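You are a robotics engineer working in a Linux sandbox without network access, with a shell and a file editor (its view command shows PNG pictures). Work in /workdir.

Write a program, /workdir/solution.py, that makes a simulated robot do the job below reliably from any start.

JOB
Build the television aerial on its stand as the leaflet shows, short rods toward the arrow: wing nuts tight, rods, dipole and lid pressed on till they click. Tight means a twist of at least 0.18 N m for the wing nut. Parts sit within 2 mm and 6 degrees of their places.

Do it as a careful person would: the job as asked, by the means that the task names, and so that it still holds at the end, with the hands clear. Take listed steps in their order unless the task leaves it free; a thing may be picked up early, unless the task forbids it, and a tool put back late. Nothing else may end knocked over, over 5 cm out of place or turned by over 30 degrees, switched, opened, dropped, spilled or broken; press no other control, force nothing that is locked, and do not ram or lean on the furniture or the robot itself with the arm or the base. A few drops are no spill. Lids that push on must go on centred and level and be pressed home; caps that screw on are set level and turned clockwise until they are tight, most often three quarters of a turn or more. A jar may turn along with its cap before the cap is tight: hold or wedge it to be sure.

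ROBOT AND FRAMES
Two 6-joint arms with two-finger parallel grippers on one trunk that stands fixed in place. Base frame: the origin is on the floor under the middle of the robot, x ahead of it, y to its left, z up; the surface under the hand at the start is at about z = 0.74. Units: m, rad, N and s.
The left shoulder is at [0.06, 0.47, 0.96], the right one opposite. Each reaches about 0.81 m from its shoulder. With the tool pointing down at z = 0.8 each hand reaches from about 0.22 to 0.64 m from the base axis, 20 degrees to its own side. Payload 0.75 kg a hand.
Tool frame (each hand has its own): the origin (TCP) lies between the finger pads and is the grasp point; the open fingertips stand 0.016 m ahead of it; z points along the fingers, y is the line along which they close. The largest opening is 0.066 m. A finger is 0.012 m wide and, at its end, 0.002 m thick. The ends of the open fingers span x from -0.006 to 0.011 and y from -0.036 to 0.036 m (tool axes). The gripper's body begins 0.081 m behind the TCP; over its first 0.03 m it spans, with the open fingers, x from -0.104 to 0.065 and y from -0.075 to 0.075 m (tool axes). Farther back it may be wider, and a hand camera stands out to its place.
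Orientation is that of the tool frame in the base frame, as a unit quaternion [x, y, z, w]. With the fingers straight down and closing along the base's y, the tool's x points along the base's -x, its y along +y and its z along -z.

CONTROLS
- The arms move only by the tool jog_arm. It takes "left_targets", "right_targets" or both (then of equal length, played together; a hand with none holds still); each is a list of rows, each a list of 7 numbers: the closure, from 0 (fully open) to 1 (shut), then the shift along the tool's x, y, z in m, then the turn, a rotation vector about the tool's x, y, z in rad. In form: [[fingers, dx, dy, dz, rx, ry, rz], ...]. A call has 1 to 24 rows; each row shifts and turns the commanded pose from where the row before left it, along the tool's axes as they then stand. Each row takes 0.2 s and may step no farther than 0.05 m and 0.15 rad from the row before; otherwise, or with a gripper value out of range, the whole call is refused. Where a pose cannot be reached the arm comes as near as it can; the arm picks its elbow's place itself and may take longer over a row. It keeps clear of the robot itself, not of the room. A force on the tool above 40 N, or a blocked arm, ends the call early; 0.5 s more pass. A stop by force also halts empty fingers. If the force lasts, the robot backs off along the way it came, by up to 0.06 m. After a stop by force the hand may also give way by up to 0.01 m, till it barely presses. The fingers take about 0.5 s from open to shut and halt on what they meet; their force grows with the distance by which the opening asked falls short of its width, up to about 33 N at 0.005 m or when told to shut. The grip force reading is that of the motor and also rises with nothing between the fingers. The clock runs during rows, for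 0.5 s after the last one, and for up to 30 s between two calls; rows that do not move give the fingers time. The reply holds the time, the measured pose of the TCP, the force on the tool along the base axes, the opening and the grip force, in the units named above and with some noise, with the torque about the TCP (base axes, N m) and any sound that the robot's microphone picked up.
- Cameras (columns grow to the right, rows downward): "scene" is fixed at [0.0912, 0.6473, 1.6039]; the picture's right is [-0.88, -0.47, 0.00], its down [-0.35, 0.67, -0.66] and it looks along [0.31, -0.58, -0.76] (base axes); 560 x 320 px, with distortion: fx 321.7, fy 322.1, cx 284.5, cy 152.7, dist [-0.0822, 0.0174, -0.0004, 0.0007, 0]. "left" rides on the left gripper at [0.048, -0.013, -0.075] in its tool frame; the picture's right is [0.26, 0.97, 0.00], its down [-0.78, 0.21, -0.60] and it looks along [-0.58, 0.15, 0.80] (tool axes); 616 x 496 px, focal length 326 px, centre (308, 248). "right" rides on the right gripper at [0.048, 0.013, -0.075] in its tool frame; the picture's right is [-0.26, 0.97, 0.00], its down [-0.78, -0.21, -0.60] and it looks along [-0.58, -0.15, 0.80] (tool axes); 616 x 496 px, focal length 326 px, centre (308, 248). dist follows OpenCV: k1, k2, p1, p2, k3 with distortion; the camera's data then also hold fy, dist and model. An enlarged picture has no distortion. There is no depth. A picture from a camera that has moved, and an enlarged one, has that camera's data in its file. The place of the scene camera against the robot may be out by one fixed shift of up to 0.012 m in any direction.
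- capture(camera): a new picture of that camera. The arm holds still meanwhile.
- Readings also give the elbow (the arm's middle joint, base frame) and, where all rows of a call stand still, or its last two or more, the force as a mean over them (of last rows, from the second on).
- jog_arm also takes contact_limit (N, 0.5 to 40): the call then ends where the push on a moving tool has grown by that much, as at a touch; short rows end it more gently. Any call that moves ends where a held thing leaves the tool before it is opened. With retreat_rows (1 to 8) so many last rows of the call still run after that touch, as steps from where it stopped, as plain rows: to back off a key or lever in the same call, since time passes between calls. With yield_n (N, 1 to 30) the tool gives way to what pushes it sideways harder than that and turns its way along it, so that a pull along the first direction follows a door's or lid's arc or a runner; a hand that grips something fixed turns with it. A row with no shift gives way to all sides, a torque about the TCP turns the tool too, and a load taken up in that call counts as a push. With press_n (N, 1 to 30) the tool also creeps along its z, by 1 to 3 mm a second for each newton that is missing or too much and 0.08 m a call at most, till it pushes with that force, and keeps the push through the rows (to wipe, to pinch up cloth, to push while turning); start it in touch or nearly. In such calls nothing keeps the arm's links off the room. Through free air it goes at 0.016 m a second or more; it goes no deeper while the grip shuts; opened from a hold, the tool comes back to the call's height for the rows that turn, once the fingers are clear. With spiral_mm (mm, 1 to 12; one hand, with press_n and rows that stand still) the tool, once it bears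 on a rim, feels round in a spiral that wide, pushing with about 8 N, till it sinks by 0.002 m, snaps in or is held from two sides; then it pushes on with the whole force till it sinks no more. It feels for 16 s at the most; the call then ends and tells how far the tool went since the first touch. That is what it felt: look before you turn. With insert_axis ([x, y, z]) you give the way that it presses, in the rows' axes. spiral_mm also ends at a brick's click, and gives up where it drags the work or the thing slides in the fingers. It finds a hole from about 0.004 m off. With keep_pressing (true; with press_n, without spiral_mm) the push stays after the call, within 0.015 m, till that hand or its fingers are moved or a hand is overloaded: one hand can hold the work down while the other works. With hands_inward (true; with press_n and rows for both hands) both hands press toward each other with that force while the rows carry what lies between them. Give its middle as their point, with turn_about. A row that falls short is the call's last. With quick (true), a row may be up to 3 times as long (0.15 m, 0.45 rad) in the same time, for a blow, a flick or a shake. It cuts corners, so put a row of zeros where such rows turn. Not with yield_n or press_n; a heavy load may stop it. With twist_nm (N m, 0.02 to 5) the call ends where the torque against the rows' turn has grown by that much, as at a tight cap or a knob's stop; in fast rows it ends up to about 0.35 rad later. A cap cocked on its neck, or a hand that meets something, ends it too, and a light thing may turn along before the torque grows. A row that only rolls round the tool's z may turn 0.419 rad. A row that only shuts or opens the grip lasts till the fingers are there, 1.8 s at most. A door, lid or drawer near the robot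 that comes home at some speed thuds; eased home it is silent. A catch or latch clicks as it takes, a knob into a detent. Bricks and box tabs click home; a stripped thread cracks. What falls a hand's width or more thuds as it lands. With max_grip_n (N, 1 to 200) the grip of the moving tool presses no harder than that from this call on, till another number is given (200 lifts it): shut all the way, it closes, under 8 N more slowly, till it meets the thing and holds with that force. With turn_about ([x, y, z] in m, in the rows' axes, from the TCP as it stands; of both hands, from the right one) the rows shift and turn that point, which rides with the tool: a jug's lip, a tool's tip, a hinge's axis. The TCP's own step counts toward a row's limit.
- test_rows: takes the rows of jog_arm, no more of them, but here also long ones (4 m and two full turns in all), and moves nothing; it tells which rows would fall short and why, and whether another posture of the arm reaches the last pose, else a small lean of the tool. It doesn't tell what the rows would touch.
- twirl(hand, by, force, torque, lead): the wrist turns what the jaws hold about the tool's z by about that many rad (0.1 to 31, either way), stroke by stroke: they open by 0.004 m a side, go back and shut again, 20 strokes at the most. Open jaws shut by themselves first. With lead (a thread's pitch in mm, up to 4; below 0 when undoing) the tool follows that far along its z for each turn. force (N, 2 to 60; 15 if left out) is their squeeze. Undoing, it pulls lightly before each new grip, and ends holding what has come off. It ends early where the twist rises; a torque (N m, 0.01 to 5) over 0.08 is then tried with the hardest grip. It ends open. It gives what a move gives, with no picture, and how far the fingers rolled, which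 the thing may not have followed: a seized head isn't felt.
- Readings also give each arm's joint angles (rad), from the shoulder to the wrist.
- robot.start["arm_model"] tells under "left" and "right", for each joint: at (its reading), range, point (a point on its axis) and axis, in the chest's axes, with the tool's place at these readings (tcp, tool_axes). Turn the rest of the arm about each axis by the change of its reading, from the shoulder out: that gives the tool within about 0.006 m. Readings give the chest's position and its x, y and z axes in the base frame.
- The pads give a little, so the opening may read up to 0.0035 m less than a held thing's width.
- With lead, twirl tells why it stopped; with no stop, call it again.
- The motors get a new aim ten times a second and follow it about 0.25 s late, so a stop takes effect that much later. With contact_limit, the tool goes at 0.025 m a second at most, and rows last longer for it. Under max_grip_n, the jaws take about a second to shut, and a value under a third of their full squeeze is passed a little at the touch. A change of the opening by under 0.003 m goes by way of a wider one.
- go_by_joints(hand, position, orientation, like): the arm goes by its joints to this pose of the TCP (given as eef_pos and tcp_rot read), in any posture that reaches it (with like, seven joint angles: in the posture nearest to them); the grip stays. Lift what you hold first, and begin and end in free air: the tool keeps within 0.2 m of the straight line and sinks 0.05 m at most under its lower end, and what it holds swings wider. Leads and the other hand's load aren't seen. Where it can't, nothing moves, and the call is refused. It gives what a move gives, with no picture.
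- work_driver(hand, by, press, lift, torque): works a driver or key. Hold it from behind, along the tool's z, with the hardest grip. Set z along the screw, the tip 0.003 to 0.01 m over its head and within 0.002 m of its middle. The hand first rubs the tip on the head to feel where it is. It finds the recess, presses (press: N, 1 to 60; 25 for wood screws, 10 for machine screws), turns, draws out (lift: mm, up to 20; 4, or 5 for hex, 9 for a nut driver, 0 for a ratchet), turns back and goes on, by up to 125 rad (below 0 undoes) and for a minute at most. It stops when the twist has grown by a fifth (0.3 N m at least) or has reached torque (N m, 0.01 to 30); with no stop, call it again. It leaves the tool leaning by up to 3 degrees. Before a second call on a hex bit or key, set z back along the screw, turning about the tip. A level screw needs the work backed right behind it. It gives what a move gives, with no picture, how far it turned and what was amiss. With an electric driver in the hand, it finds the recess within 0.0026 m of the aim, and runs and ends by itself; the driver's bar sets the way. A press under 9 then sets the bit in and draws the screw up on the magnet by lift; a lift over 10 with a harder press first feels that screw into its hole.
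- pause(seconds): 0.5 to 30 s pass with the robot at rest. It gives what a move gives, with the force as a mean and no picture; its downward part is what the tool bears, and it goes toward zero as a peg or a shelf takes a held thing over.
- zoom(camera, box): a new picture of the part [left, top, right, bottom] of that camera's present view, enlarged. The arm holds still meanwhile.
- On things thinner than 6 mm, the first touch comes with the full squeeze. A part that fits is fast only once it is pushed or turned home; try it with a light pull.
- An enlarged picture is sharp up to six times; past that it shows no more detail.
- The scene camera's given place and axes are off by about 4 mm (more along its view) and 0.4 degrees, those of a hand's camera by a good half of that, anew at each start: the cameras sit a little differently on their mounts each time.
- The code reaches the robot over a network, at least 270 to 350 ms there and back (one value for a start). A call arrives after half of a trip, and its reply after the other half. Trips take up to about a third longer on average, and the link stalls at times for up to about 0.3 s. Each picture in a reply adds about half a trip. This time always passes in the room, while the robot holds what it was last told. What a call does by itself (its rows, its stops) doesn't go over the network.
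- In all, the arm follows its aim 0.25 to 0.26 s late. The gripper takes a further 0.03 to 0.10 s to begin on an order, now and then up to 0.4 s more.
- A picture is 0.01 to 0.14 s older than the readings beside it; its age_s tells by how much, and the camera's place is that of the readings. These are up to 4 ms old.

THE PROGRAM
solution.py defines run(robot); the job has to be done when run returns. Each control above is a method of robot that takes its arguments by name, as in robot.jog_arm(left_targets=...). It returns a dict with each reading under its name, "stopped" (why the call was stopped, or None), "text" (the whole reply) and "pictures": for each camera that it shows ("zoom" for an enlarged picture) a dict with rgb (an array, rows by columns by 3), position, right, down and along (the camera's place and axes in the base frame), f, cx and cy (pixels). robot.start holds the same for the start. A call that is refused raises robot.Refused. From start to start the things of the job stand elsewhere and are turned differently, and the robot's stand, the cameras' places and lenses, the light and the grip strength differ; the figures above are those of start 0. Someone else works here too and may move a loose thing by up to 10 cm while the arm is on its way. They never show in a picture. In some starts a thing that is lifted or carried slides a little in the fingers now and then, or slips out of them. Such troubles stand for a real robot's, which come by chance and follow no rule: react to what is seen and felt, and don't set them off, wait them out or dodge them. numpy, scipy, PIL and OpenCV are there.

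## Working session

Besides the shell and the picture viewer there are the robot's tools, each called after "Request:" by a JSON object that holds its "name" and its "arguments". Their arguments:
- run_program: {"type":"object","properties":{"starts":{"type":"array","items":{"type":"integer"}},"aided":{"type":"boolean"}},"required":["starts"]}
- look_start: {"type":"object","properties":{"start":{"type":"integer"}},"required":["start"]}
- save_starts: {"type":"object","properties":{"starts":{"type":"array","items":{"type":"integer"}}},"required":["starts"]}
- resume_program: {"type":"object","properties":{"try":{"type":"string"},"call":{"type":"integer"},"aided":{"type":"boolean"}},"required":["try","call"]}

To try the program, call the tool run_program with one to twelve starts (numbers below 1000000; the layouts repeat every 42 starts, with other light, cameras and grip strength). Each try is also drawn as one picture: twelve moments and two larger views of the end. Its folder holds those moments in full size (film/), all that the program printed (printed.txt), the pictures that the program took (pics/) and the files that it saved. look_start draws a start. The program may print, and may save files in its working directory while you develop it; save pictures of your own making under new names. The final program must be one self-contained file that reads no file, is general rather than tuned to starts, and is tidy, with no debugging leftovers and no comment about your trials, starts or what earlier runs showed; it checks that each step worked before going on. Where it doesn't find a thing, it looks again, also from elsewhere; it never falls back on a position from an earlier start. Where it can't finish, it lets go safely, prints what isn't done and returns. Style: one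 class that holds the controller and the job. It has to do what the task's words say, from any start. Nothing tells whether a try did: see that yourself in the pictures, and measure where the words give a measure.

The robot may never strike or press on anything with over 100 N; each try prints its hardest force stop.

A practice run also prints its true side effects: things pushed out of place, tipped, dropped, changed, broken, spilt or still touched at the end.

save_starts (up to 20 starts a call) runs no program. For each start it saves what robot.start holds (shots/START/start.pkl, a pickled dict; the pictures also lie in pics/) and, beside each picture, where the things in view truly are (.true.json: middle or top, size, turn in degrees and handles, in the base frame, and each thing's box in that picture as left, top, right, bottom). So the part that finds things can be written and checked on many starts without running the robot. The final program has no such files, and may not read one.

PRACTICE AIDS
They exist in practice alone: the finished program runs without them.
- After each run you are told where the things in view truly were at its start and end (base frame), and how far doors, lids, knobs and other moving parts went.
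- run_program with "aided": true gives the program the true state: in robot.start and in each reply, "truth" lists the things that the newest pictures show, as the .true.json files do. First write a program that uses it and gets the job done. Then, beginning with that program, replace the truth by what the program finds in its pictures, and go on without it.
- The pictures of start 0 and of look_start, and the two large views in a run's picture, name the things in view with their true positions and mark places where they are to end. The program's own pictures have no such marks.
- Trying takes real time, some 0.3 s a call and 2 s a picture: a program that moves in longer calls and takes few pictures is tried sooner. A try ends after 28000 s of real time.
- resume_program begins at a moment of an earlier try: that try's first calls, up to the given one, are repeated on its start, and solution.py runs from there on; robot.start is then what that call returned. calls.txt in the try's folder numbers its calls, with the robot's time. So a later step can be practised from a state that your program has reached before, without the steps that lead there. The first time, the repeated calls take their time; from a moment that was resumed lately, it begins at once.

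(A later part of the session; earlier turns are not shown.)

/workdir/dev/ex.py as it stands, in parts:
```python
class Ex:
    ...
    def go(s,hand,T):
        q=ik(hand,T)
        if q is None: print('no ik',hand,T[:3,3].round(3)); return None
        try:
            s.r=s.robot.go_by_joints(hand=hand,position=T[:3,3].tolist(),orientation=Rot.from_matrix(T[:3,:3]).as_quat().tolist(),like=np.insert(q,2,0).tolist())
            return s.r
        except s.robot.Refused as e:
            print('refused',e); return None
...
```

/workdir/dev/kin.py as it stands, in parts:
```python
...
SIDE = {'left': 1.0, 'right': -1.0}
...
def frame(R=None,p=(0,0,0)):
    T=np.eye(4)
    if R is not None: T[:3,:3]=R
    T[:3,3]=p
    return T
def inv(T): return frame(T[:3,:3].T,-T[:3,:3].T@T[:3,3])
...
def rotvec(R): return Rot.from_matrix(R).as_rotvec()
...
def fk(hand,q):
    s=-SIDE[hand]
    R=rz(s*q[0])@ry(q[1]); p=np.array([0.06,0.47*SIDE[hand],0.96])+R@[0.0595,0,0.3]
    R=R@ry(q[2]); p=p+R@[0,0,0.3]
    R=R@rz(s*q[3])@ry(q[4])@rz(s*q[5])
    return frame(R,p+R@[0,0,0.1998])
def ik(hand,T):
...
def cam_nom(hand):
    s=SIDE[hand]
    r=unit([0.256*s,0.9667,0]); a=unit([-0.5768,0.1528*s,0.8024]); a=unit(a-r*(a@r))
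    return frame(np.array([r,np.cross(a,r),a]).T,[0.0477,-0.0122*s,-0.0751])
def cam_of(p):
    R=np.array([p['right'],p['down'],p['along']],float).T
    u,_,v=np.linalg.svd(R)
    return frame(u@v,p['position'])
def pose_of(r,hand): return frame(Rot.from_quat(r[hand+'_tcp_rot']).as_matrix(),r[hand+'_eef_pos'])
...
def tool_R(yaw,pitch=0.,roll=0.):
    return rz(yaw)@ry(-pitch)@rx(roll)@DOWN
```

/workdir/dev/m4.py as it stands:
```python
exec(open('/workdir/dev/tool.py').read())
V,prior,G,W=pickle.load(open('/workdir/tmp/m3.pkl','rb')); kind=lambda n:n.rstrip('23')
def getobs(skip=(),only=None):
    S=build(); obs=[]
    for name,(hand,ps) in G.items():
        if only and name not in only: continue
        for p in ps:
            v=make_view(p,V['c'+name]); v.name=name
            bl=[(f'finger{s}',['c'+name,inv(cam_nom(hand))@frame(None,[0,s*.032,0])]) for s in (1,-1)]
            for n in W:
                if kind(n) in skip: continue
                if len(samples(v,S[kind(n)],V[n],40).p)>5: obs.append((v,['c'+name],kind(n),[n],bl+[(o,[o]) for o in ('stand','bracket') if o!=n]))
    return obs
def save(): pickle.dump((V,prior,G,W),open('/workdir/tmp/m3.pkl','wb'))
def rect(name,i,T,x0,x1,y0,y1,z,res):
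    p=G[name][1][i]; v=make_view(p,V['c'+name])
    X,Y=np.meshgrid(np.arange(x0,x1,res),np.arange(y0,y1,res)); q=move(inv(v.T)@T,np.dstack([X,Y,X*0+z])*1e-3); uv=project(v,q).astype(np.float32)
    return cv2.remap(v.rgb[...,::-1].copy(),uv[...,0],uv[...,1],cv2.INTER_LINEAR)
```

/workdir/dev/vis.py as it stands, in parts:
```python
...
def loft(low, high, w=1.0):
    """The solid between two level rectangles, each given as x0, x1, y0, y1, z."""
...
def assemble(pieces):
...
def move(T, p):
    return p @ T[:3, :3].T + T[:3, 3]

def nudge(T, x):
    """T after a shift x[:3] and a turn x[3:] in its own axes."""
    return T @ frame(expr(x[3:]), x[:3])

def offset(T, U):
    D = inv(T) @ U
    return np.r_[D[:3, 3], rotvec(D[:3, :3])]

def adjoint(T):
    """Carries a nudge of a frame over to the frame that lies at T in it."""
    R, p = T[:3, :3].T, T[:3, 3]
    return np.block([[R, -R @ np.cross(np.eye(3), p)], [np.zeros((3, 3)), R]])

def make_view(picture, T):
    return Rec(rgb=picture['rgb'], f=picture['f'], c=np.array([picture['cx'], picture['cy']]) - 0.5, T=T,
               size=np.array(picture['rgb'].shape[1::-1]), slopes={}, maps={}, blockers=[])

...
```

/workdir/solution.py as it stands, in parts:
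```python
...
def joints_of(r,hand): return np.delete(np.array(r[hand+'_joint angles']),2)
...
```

```bash
cd /workdir/dev; cat >> tool.py <<'E'
def mount(pic,hand,w=.066):
    v=make_view(pic,np.eye(4)); h=w*500
    both=assemble(sum([loft((P['f_x0'],P['f_x1'],s*(h+P['f_i']),s*(h+P['f_t']),P['f_z']),(P['f_X0'],P['f_X1'],s*(h+P['f_I']),s*(h+P['f_T']),P['f_Z'])) for s in (1,-1)],[]))
    C=cam_nom(hand); A=adjoint(inv(C)); cov=A@np.diag(np.square([.0015,.0015,.003,.003,.003,.003]))@A.T
    r=fit([v],both,inv(C),cov,reach=20); r=fit([v],both,r.T,cov,reach=5,prior=inv(C)); return inv(r.T)
def links(hand,q):
    s=-SIDE[hand]; T=frame(None,[.06,.47*SIDE[hand],.96]); out=[]
    for i,(p,f,sg) in enumerate((((0,0,0),rz,s),((0,0,0),ry,1),((.0595,0,.3),ry,1),((0,0,.2),rz,s),((0,0,.1),ry,1),((0,0,.1048),rz,s))):
        T=T@frame(f(sg*q[i]),p); out.append((T,T[:3,2]*s if f is rz else T[:3,1]))
    return out
def grav(hand,q):
    L=links(hand,q); m=[0,.8,.35,.4,.1,.6]; c=[(0,0,0),(.02,0,.2),(0,0,.1),(0,0,.05),(0,0,.05),(0,0,.02)]
    return np.array([sum(np.cross(move(L[k][0],np.array(c[k],float))-L[i][0][:3,3],[0,0,-9.8*m[k]])@L[i][1] for k in range(i,6)) for i in range(6)])
E
cat > k2.py <<'E'
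exec(open('/workdir/dev/m4.py').read())
from scipy.optimize import least_squares
r0=pickle.load(open('/workdir/shots/1/start.pkl','rb'))
for hand in ('left','right'):
    M=mount(r0['pictures'][hand],hand); Q=[];Ts=[]
    for n,(h,ps) in G.items():
        if h!=hand or n in ('refl4','refl1'): continue
        Q.append(ik(hand,cam_of(ps[0])@inv(cam_nom(hand))));Ts.append(V['c'+n]@inv(M))
    Gq=[grav(hand,q) for q in Q]
    def model(x,q,g):
        T=fk(hand,q+x[:6]+x[6:12]*g); B=frame(None,[.06,.47*SIDE[hand],.96])
        return nudge(B,x[12:18])@inv(B)@nudge(T,x[18:24])
    for nm,sel in (('off',range(6)),('off+grav',range(12)),('off+base',[*range(6),*range(12,18)]),('off+tool',[*range(6),*range(18,24)]),('tool',range(18,24)),('tool+grav',[*range(6,12),*range(18,24)]),('off+tool+grav',[*range(12),*range(18,24)]),('all',range(24))):
        sel=list(sel)
        def full(y): x=np.zeros(24); x[sel]=y; return x
        def res(y): return np.r_[np.concatenate([offset(model(full(y),q,g),T)*[1e3,1e3,1e3,200,200,200] for q,g,T in zip(Q,Gq,Ts)]),y*20]
        s=least_squares(res,np.zeros(len(sel)),loss='soft_l1'); print(hand,nm,s.fun[:-len(sel)].reshape(-1,6).std(0).round(2),(s.x*1e3).round(1))
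E
python3 k2.py
```

```text
left off [2.92 2.4  1.48 0.77 0.7  0.49] [ 11.7 -22.3  20.9  -7.2 -29.4  36.1]
left off+grav [2.59 2.28 1.24 0.92 1.01 0.33] [ 12.1 -30.9  25.8  -7.5 -24.9  36.5  -0.    1.4  -2.1  16.   25.6   0. ]
left off+base [1.55 1.13 1.03 0.74 0.58 0.34] [  1.6   0.3  -9.1 -10.  -27.1  29.1  -8.8   1.    4.1   0.3   7.1  -1.6]
left off+tool [1.05 0.96 1.44 0.77 0.67 0.61] [  6.1  -8.3   6.9  -9.3 -26.   16.1   3.9  -3.1  -3.6  -0.    0.7 -16.1]
left tool [2.59 2.33 2.18 3.85 4.11 0.74] [  3.2  -4.6  -5.1  -0.7  -8.9 -22.4]
left tool+grav [1.23 1.29 2.35 2.26 1.99 0.87] [  0.   -0.4  -0.2  32.7  89.6   0.    2.2  -4.8  -3.7   1.3 -13.5 -22.2]
left off+tool+grav [1.02 0.79 1.26 0.77 0.74 0.39] [  6.3 -10.9  -1.9  -8.3 -25.5  15.9   0.    0.3   3.8  11.3  10.9  -0.    3.3  -3.   -3.8  -0.5  -1.9 -15.9]
left all [0.61 0.51 0.41 0.63 0.46 0.16] [  2.8  -5.5  -5.2 -10.5 -24.5  15.3   0.   -0.2   1.1   4.9   2.2   0.   -3.8   1.2   0.1  -2.    9.   -2.8   1.8  -2.   -3.9  -4.5  -1.4 -15.3]
right off [0.52 0.57 0.84 0.57 0.47 0.29] [ -0.9   1.2  -3.1  -0.4   6.9 -23.8]
right off+grav [0.53 0.57 0.82 0.59 0.46 0.26] [ -0.9   2.3  -3.3  -0.4   7.4 -23.9  -0.   -0.1  -0.1   1.9   1.7   0. ]
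right off+base [0.45 0.56 0.42 0.56 0.48 0.37] [  0.7  -3.8   0.5  -2.8   6.6 -21.7   1.5  -0.5  -0.7   3.    4.3   0.7]
right off+tool [0.55 0.47 0.72 0.53 0.5  0.23] [  0.3  -0.9  -1.2  -2.2   6.  -10.9  -0.5  -0.5   0.7  -4.2   2.8 -10.9]
right tool [0.86 0.79 0.8  0.62 1.   0.4 ] [ -0.6  -0.7   0.1  -2.6   3.5 -23.2]
right tool+grav [0.59 0.6  0.82 0.55 0.82 0.59] [  0.   -0.4   1.4  -5.6  -4.2  -0.   -1.1  -0.4   0.4  -3.1   3.  -23.1]
right off+tool+grav [0.51 0.47 0.72 0.53 0.49 0.21] [  0.3   0.3  -2.   -1.8   6.6 -11.1   0.   -0.2   0.4   2.6   4.6  -0.   -0.8  -0.4   0.7  -4.2   1.8 -11.1]
right all [0.43 0.47 0.38 0.45 0.45 0.27] [  0.6  -1.9   0.3  -3.1   6.3 -10.8  -0.    0.4  -0.6   0.2   2.7  -0.    0.   -0.6  -1.6   5.5  -0.8   0.6  -0.8  -0.5   0.3  -0.8   4.4 -10.8]
```

```bash
cd /workdir/dev; cat > exp4.py <<'E'

def run(robot):
    e=Ex(robot); rng=np.random.default_rng(0); log=[]
    hand='left'; cmd=[None]
    def play(Ts,**kw):
        rows=[]
        for T in Ts:
            D=inv(cmd[0])@T; rows.append([0.5,*D[:3,3],*rotvec(D[:3,:3])]); cmd[0]=T
        e.r=robot.jog_arm(**{hand+'_targets':np.array(rows).tolist()},**kw); return pose_of(e.r,hand)
    for base in (frame(tool_R(-0.3,0.15),[0.47,0.1,0.9]),frame(tool_R(0.5,0),[0.42,0.3,0.9])):
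        e.go(hand,base); cmd[0]=base; log.append(('go',base,base,e.r))
        for mode in ('plain','dither','dither2'):
            for k in range(5):
                goal=frame(None,rng.uniform(-.012,.012,3))@base
                aim=ik(hand,goal)
                for it in range(5):
                    if mode=='plain': path=[fk(hand,aim)]
                    else:
                        amp=np.array([.008,.012,.012,.02,.02,.02])*(1 if mode=='dither' else .5)
                        path=[fk(hand,aim+a*amp) for a in (1,-.8,.6,-.45,.3,-.15,0)]
                    T=play(path); log.append((mode,goal,cmd[0],e.r))
                    aim=aim+(ik(hand,goal)-ik(hand,T))
                e.r=robot.pause(seconds=3); log.append(('pause',goal,cmd[0],e.r))
    pickle.dump(log,open('log.pkl','wb'))
E
cat kin.py ex.py exp4.py > ../solution.py
```

```text
(no output)
```

Request:
{"name": "run_program", "arguments": {"starts": [1,2]}}

```text
start 1: the program ran to its end; ended at 401 s after 182 calls; force stops 0; side effects: none; picture: runs/009_start1/film.png
truly, at the start (base frame, m): aerial stand middle [0.51, 0.015, 0.803], turned -90.0 degrees; aerial boom middle [0.335, 0.013, 0.761], turned -90.0 degrees; boom clamp middle [0.49, 0.24, 0.753], turned -161.0 degrees; reflector bracket middle [0.405, 0.23, 0.793], turned -90.0 degrees; balun board middle [0.623, -0.064, 0.757], turned -87.0 degrees; wing nut middle [0.584, 0.257, 0.756], turned 63.0 degrees; wing nut middle [0.592, 0.043, 0.756], turned -69.0 degrees; wing nut middle [0.633, 0.119, 0.756], turned 167.0 degrees; folded dipole middle [0.405, -0.13, 0.761], turned 0.0 degrees; dipole lid middle [0.55, -0.252, 0.759], turned 134.0 degrees; reflector rod middle [0.44, 0.486, 0.747], turned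 92.0 degrees; reflector rod middle [0.495, 0.388, 0.758], turned -90.0 degrees; reflector rod middle [0.495, 0.341, 0.758], turned -90.0 degrees; long director rod middle [0.39, -0.311, 0.758], turned -90.0 degrees; long director rod middle [0.547, -0.448, 0.751], turned -128.0 degrees; medium director rod middle [0.39, -0.358, 0.758], turned -90.0 degrees
truly, at the end (base frame, m): aerial stand middle [0.51, 0.015, 0.803], turned -90.0 degrees; aerial boom middle [0.335, 0.013, 0.761], turned -90.0 degrees; boom clamp middle [0.49, 0.24, 0.753], turned -161.0 degrees; reflector bracket middle [0.405, 0.23, 0.793], turned -90.0 degrees; balun board middle [0.623, -0.064, 0.757], turned -87.0 degrees; wing nut middle [0.584, 0.257, 0.756], turned 63.0 degrees; wing nut middle [0.592, 0.043, 0.756], turned -69.0 degrees; wing nut middle [0.633, 0.119, 0.756], turned 167.0 degrees; folded dipole middle [0.405, -0.13, 0.761], turned 0.0 degrees; dipole lid middle [0.55, -0.252, 0.759], turned 134.0 degrees; reflector rod middle [0.44, 0.486, 0.747], turned 92.0 degrees; reflector rod middle [0.495, 0.388, 0.758], turned -90.0 degrees; reflector rod middle [0.495, 0.341, 0.758], turned -90.0 degrees; long director rod middle [0.39, -0.311, 0.758], turned -90.0 degrees; long director rod middle [0.547, -0.448, 0.751], turned -128.0 degrees; medium director rod middle [0.39, -0.358, 0.758], turned -90.0 degrees

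start 2: the program ran to its end; ended at 397 s after 182 calls; force stops 0; side effects: none; picture: runs/009_start2/film.png
truly, at the start (base frame, m): aerial stand middle [0.46, 0.115, 0.803], turned -90.0 degrees; aerial boom middle [0.285, 0.113, 0.761], turned -90.0 degrees; boom clamp middle [0.337, 0.207, 0.753], turned -95.0 degrees; reflector bracket middle [0.355, 0.33, 0.793], turned -90.0 degrees; balun board middle [0.585, 0.104, 0.757], turned -14.0 degrees; wing nut middle [0.542, 0.171, 0.756], turned -105.0 degrees; wing nut middle [0.588, 0.338, 0.756], turned 28.0 degrees; wing nut middle [0.416, 0.372, 0.756], turned 33.0 degrees; folded dipole middle [0.355, -0.03, 0.761], turned 0.0 degrees; dipole lid middle [0.578, -0.057, 0.759], turned -175.0 degrees; reflector rod middle [0.406, 0.58, 0.751], turned -90.0 degrees; reflector rod middle [0.466, 0.525, 0.758], turned 96.0 degrees; reflector rod middle [0.445, 0.441, 0.758], turned -90.0 degrees; long director rod middle [0.34, -0.211, 0.758], turned -90.0 degrees; long director rod middle [0.614, -0.214, 0.751], turned -3.0 degrees; medium director rod middle [0.36, -0.251, 0.758], turned -94.0 degrees
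truly, at the end (base frame, m): aerial stand middle [0.46, 0.115, 0.803], turned -90.0 degrees; aerial boom middle [0.285, 0.113, 0.761], turned -90.0 degrees; boom clamp middle [0.337, 0.207, 0.753], turned -95.0 degrees; reflector bracket middle [0.355, 0.33, 0.793], turned -90.0 degrees; balun board middle [0.585, 0.104, 0.757], turned -14.0 degrees; wing nut middle [0.542, 0.171, 0.756], turned -105.0 degrees; wing nut middle [0.588, 0.338, 0.756], turned 28.0 degrees; wing nut middle [0.416, 0.372, 0.756], turned 33.0 degrees; folded dipole middle [0.355, -0.03, 0.761], turned 0.0 degrees; dipole lid middle [0.578, -0.057, 0.759], turned -175.0 degrees; reflector rod middle [0.406, 0.58, 0.751], turned -90.0 degrees; reflector rod middle [0.466, 0.525, 0.758], turned 96.0 degrees; reflector rod middle [0.445, 0.441, 0.758], turned -90.0 degrees; long director rod middle [0.34, -0.211, 0.758], turned -90.0 degrees; long director rod middle [0.614, -0.214, 0.751], turned -3.0 degrees; medium director rod middle [0.36, -0.251, 0.758], turned -94.0 degrees
```

```bash
cd /workdir/dev; cat > k3.py <<'E'
exec(open('/workdir/dev/tool.py').read())
for f in sorted(glob.glob('/workdir/runs/0*_start[12]/log.pkl'))[-2:]:
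    log=pickle.load(open(f,'rb')); line=''
    for i,(mode,goal,cmd,r) in enumerate(log):
        T=pose_of(r,'left'); er=np.linalg.norm(T[:3,3]-goal[:3,3])*1e3
        if mode=='go': print('go',(T[:3,3]-goal[:3,3])*1e3,((ik('left',T)-ik('left',cmd))*1e3).round(0)); continue
        line+=f'{er:4.1f} '
        if mode!='pause': m=mode
        else: print(m,line,((ik('left',T)-ik('left',cmd))*1e3).round(0), ((ik('left',pose_of(log[i-5][3],'left'))-ik('left',log[i-5][2]))*1e3).round(0)); line=''
E
python3 k3.py
```

```text
go [-5.7  3.4 -8. ] [ 1.  3. 19.  5.  7.  7.]
plain  9.9  4.3  2.6  2.7  3.6  3.3  [-1. 32.  8.  0. -7.  3.] [-2.  6. 14.  1.  6. -1.]
plain 26.4  1.0  1.2  1.1  1.6  3.1  [-1. 43.  4.  0.  5.  1.] [-1. 53. -8.  0.  1.  1.]
plain  8.1  1.8  2.2  2.7  4.1  4.9  [ 1. 28.  3.  0.  1.  0.] [ 3.  2. 17.  0.  0.  5.]
plain  8.0  6.6  3.8  3.8  3.7  3.5  [-3. 46. -8.  4.  6. -7.] [ 2.  6. 10.  3.  4.  6.]
plain  9.3  0.7  3.0  4.6  4.7  3.9  [ 2. 29.  7. -1. -2.  2.] [-4.  4. 20.  3. -5. -8.]
dither 23.7  2.1  1.6  2.5  3.5  4.2  [ 1. 28.  6.  1.  3.  0.] [-2. 47. -7.  3.  7. -4.]
dither  9.0  1.7  6.1  4.5  3.7  3.1  [ 2. 32. 12. -1. -3.  2.] [ 1.  5. 16.  1. -2. -1.]
dither 23.8  1.0  1.9  1.6  1.5  1.9  [-1. 33.  2.  5.  3. -1.] [ 0. 38. 10. -1. -3.  1.]
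dither  8.5  7.0  7.4  5.0  1.9  2.1  [ 2. 38. 14. -1. -8.  3.] [ 3. 11.  7. -1.  0.  1.]
dither  5.1  6.2  4.0  3.3  2.8  2.0  [ 1. 25. 18. -1. -5.  1.] [ 1.  4.  7. -1.  2. -2.]
dither2  4.2  4.5  2.7  3.8  3.3  2.1  [ 1. 25.  6. -1.  2.  2.] [ 0. -0. 11. -2. -2. -3.]
dither2 12.5 10.0  6.3  2.5  2.1  2.1  [ 2. 39.  8. -2. -3.  2.] [ 1. 15. 12. -4. -2.  4.]
dither2 25.7  1.6  3.2  3.4  2.9  3.6  [ 1. 26.  5. -1.  7. -2.] [ 2. 45.  4. -1.  1.  1.]
dither2  6.4  3.7  2.5  3.8  3.3  2.7  [ 1. 26.  9. -0.  1.  3.] [ 0.  5. 11.  0. -3.  1.]
dither2  9.3  0.4  2.0  1.3  1.2  1.0  [ 0. 15. 10. -0.  3.  4.] [ 1.  2. 22.  1. -4.  2.]
go [ -1.6  -0.1 -14.6] [  3.  43. -10.  -1.   9.  -4.]
plain  9.2  3.9  3.5  2.6  1.4  2.3  [ 0. 37.  2.  2.  6. -1.] [-1. 10. 14. -2. -1.  1.]
plain 12.0  1.6  1.9  0.8  0.7  0.5  [-3. 31. 10.  4. -5. -5.] [ 2. 31. -1. -0.  1.  1.]
plain  1.4  1.4  2.5  2.9  3.1  3.1  [-1. 19.  3. -3.  1. -3.] [ 2. -1. -4. -0.  7.  3.]
plain  6.3  1.0  1.4  1.7  1.4  1.2  [ 3. 18.  1. -2.  1.  0.] [-3.  2. 14.  1. -3. -0.]
plain  7.8  1.3  1.9  1.7  1.7  1.3  [-4. 19.  2.  6.  1. -1.] [ 4.  2. 14. -2.  7.  6.]
dither 13.2  3.2  0.9  1.5  1.2  1.8  [ 0. 30.  7.  0. -3.  0.] [-0. 28.  5.  0.  1.  3.]
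dither  5.9  4.7  3.7  1.7  1.9  2.3  [-2. 29.  6. -0. -1.  0.] [-0.  9.  6. -5.  2.  1.]
dither 11.7  2.8  1.4  1.6  2.4  3.0  [-2. 21.  6.  1.  3. -1.] [ 1. 28.  2. -1.  1.  0.]
dither 10.7  4.0  1.5  2.2  1.4  1.7  [ 1. 25.  4. -2.  3.  2.] [ 0. 12. 16. -3.  1.  5.]
dither  2.6  4.2  2.5  2.3  1.7  1.4  [ 2. 25.  7. -1. -1.  6.] [ 1.  3.  4. -2. -3.  7.]
dither2  7.7  6.6  4.0  2.5  2.5  2.6  [ 2. 32.  1. -2.  2.  3.] [-0. 13.  8. -0. -2.  3.]
dither2  7.5  1.3  2.0  2.4  2.8  2.2  [ 2. 23.  5. -0.  0. -1.] [ 2.  3. 15. -4. -1.  0.]
dither2 12.7  1.5  2.5  1.4  0.5  1.9  [ 2. 34.  4. -1.  1.  3.] [ 0. 34. -3.  1.  2.  1.]
dither2  3.7  4.7  4.6  2.8  1.3  1.3  [ 2. 37.  1.  2.  3.  1.] [ 3. 10. -2. -1.  3.  1.]
dither2  5.4  3.2  2.9  2.7  2.2  1.5  [ 3. 37. -3. -1.  6.  3.] [ 1.  9.  4. -2.  4.  3.]
go [-3.5  4.6 -6.5] [-2.  2. 16. -0.  6.  3.]
plain  8.1  6.2  3.8  3.8  3.4  3.0  [ 1. 37.  6.  0. -0. -1.] [-2.  6.  9. -0. 10.  3.]
plain 26.7  3.8  2.5  3.7  3.5  4.6  [ 2. 46. -2.  2.  4.  1.] [ 0. 50. -1.  3.  1. -1.]
plain  7.3  2.3  2.5  3.4  3.8  4.1  [-3. 28.  2.  2.  3. -0.] [ 4.  2. 16.  1. -7.  7.]
plain  6.4  2.9  3.0  4.7  8.6  8.2  [-4. 43. -2.  6.  3. -3.] [ 2.  2. 13. -1.  0.  5.]
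plain  7.8  1.3  1.6  2.7  4.2  4.7  [-1. 30. -8. -2.  7.  4.] [-2.  1. 20.  1. -6. -7.]
dither 25.6  1.8  6.2  2.4  3.4  3.4  [-2. 19. 10.  1. -4. -3.] [-0. 42.  8.  1.  1. -3.]
dither  6.4  3.5 11.4  4.2  4.0  2.1  [ 2. 42. 11. -3. -1.  3.] [ 0.  9.  3. -3.  2.  2.]
dither 27.2  4.0  3.7  3.0  2.8  3.4  [-1. 16. 15. -5. -3.  0.] [-1. 44. 10. -0. -5. -0.]
dither  9.3  3.3  1.3  5.8  3.5  3.4  [ 1. 32. 12. -3. -2. -0.] [  2.   5.  20.  -3. -13.   4.]
dither  9.0  8.0  5.2  4.1  2.4  2.3  [-0. 42.  2. -2.  3. -4.] [-3. 10.  9.  3. -1. -6.]
dither2  7.3  1.9  3.9  1.0  2.5  2.2  [ 0. 18.  5. -3.  3.  2.] [-1.  2. 18. -1. -6.  0.]
dither2 11.6 10.2  7.9  1.6  0.6  1.2  [ 3. 45.  8. -3.  1.  2.] [ 2. 15. 10. -1. -4. -0.]
dither2 25.7  1.2  0.7  2.2  0.9  1.7  [ 0. 32. 17. -0. -6. -3.] [ 1. 43.  6.  1. -1. -1.]
dither2  6.9  0.6  3.1  4.9  4.3  4.4  [ 1. 23. 16. -3. -4. -0.] [ 1.  1. 18.  0. -7.  2.]
dither2  6.0  2.5  5.6  5.2  1.0  0.5  [ 1. 26. 10.  1.  4.  2.] [ 2.  2. 12. -0.  1.  2.]
go [ -2.4   0.3 -15.4] [ 4. 40. -2. -4.  1. -3.]
plain  8.6  3.8  2.4  2.3  1.7  1.3  [ 0. 38. -0. -1.  4.  3.] [-1. 10. 14. -3. -8. -4.]
plain 13.8  0.9  1.2  1.1  1.7  1.7  [-2. 31.  4.  2.  2.  1.] [ 1. 41. -7.  2.  4. -1.]
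plain  3.3  1.4  1.9  2.0  2.2  2.0  [ 3.  3. 10. -2.  1.  5.] [ 5. -7.  0. -0.  7.  6.]
plain  6.8  1.3  1.7  1.7  1.8  2.7  [ 2. 10.  4. -3.  1.  4.] [-4.  1. 16.  1. -4. -1.]
plain  5.5  1.5  1.9  2.6  2.5  2.6  [ -5.  23.  -0.   7.   0. -11.] [ 4. -2. 12. -1.  4.  3.]
dither 14.0  2.9  1.0  2.7  1.9  2.0  [-1. 29.  6. -1. -2.  1.] [ 1. 31.  5. -1. -0.  3.]
dither  7.0  3.5  2.8  2.8  2.5  2.5  [ 5. 38.  0. -5. -0.  6.] [ 0.  8. 10. -2. -2.  2.]
dither 12.7  1.0  0.7  1.8  2.0  2.0  [ 0. 18.  9. -1. -2.  1.] [ 4. 35. -4. -4.  6.  7.]
dither  7.4  4.4  3.6  1.5  2.6  2.9  [-1. 25.  4.  2.  1. -2.] [ 1. 11.  9. -0. -2.  5.]
dither  3.5  2.8  1.9  2.3  2.8  2.5  [-1. 25.  4. -3. -4.  4.] [ 2.  5.  3. -1.  3.  5.]
dither2  9.9  3.1  2.8  1.4  2.8  1.8  [ 3. 34.  6. -5.  2.  7.] [ 2. 12. 15. -2. -4.  4.]
dither2  3.4  3.1  3.2  2.9  2.1  2.1  [-3. 28.  5. -2.  0. -2.] [1. 4. 3. 0. 6. 0.]
dither2 13.8  1.1  0.5  0.9  0.7  1.6  [ 1. 30.  3. -4.  3.  0.] [-1. 35. -1. -1.  6.  1.]
dither2  3.4  3.1  1.9  1.9  1.6  1.3  [-0. 26. -1. -5.  5.  0.] [-4.  5.  2.  2.  4. -2.]
dither2  3.7  2.3  2.1  2.2  1.2  1.2  [-3. 27. -7.  0.  8.  2.] [-3.  5.  1. -1.  7.  3.]
```

```bash
cd /workdir/dev; ls -l --time-style=full-iso ../runs/009_start*/log.pkl ../runs/009_start*/solution.py ../runs/009_start*/film.png | cut -c30-; cat >> tool.py <<'E'
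def jac(hand,q):
    L=links(hand,q); p=fk(hand,q)[:3,3]
    return np.array([np.r_[np.cross(a,p-T[:3,3]),a] for T,a in L]).T
E
cat > k4.py <<'E'
exec(open('/workdir/dev/tool.py').read())
D=[];Tq=[];Mv=[];Gq=[]
for f in sorted(glob.glob('/workdir/runs/009_start[12]/log.pkl')):
    log=pickle.load(open(f,'rb')); q0=None
    for i,(mode,goal,cmd,r) in enumerate(log):
        q=ik('left',pose_of(r,'left')); D.append((q-ik('left',cmd))*1e3); Tq.append(jac('left',q).T@np.r_[r['left_force'],r['left_ft_torque']]); Mv.append((q-q0)*1e3 if q0 is not None else q*0); q0=q; Gq.append(grav('left',q))
        if f.endswith('1/log.pkl') and 1<=i<=18: print(mode,'lag',D[-1].round(0),'move',Mv[-1].round(0),'tau',Tq[-1].round(2), joints_of(r,'left')[1:3])
D,Tq,Mv,Gq=map(np.array,(D,Tq,Mv,Gq))
from PIL import Image
im=np.full((600,1800,3),255,np.uint8)
for j in range(6):
    A=np.c_[D[:,j]*1e-3,np.ones(len(D))]; c=np.linalg.lstsq(A,Tq[:,j],rcond=None)[0]; print(j,c,(Tq[:,j]-A@c).std().round(2),Tq[:,j].std().round(2),Gq[:,j].mean().round(2))
    cv2.line(im,(j*300,150),(j*300+300,150),(200,200,200));cv2.line(im,(j*300+150,0),(j*300+150,600),(200,200,200))
    sc=2.5 if j in(1,2) else 8
    for i in range(len(D)):
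        col=(255,0,0) if i%182<91 else (0,0,255)
        cv2.circle(im,(int(j*300+150+np.clip(Mv[i,j]*4,-140,140)),int(150-D[i,j]*sc)),2,col,-1)
        cv2.circle(im,(int(j*300+150+D[i,j]*sc),int(450-Tq[i,j]/Tq[:,j].std()*40)),2,col,-1)
cv2.imwrite('/workdir/tmp/a.png',im)
E
rm ../tmp/a.png; python3 k4.py
```

```text
566 1970-01-01 00:00:00.000000000 +0000 ../runs/009_start1/film.png
870 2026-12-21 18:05:46.754369671 +0000 ../runs/009_start1/log.pkl
016 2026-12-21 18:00:14.964567992 +0000 ../runs/009_start1/solution.py
612 1970-01-01 00:00:00.000000000 +0000 ../runs/009_start2/film.png
342 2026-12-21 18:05:44.726369601 +0000 ../runs/009_start2/log.pkl
016 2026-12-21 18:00:14.070656055 +0000 ../runs/009_start2/solution.py
plain lag [-2.  6. 14.  1.  6. -1.] move [  0.  38. -30.  -4. -10.  -4.] tau [-0.35  1.49  2.81  0.05  1.87  0.04] [0.705 1.103]
plain lag [-3. 12. 18.  5.  2. -3.] move [  0.  -1. -11.   2. -10.  -1.] tau [-0.39  0.81  2.22 -0.07  1.68 -0.02] [0.707 1.091]
plain lag [-3. 19. 13.  7.  0. -2.] move [ 2.  1. -8. -1.  3.  4.] tau [-0.72  0.96  2.26 -0.13  1.48  0.01] [0.707 1.082]
plain lag [-2. 26.  7.  4. -3.  0.] move [ 0.  1. -2. -5. -2. -0.] tau [-0.02 -0.47 -1.26 -0.02 -0.84 -0.01] [0.707 1.082]
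plain lag [-1. 33.  6.  0. -7.  3.] move [ 0. -0.  6. -1. -0.  1.] tau [-0.01 -0.65 -1.76 -0.01 -1.26  0.03] [0.707 1.089]
pause lag [-1. 32.  8.  0. -7.  3.] move [ 0. -1.  1. -0.  0.  0.] tau [ 0.13  0.28 -0.56  0.05 -0.68  0.  ] [0.705 1.089]
plain lag [-1. 53. -8.  0.  1.  1.] move [ -0. -49.  92.   4.   0.   0.] tau [ 0.05 -0.39 -2.25 -0.14 -1.67 -0.06] [0.656 1.182]
plain lag [-1. 53. -4.  1. -0.  3.] move [  0. -54.  11.   0.  -1.   1.] tau [-0.26  0.2  -1.36 -0.09 -1.27  0.01] [0.602 1.194]
plain lag [-1. 51.  1.  2. -1.  5.] move [-0. -1.  1. -0. -0.  0.] tau [-0.25  0.47 -1.04 -0.08 -1.18 -0.01] [0.6   1.194]
plain lag [-1. 48.  4.  2.  1. -1.] move [ 0. -0. -2. -1.  3. -8.] tau [-0.13  0.5  -0.88 -0.04 -0.96 -0.01] [0.6   1.194]
plain lag [-2. 45.  6.  2.  5. -8.] move [-0. -1. -1.  0.  3. -1.] tau [ 0.02  1.3   0.61  0.06 -0.12 -0.  ] [0.599 1.194]
pause lag [-1. 43.  4.  0.  5.  1.] move [ 1. -3. -2. -1.  0.  9.] tau [-0.45  0.59  0.35 -0.18 -0.05 -0.04] [0.597 1.19 ]
plain lag [ 3.  2. 17.  0.  0.  5.] move [-13.  60. -46.   4.   5. -14.] tau [ 0.17  0.91  2.46  0.07  1.71 -0.03] [0.656 1.145]
plain lag [ 3. 10.  9. -3.  8.  3.] move [ -2.   6. -26.  -3.   7.  -8.] tau [ 0.1   0.89  2.48  0.07  1.76 -0.02] [0.663 1.119]
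plain lag [ 4. 16.  2. -4.  7.  2.] move [-0. -1.  2.  1. -9.  2.] tau [-0.09 -0.29 -0.4  -0.02 -0.11  0.01] [0.663 1.119]
plain lag [ 4. 23. -3. -4.  5.  0.] move [-0.  1.  2.  1. -1. -1.] tau [ 0.04 -0.88 -1.67 -0.03 -0.94  0.02] [0.663 1.122]
plain lag [ 1. 29.  1. -0. -2.  1.] move [-3. -1.  8.  4. -5.  2.] tau [ 0.03 -0.58 -1.68 -0.04 -1.17  0.02] [0.663 1.127]
pause lag [ 1. 28.  3.  0.  1.  0.] move [-1. -1.  3.  1.  2. -1.] tau [ 0.48 -0.46 -1.38  0.1  -0.97 -0.  ] [0.661 1.131]
0 [ 8.952 -0.016] 0.24 0.24 0.0
1 [5.057 0.158] 0.54 0.55 6.61
2 [97.662 -0.614] 1.02 1.19 3.2
3 [1.902 0.004] 0.09 0.09 0.03
4 [12.803 -0.112] 0.79 0.79 0.05
5 [ 0.94  -0.001] 0.02 0.02 0.0
```

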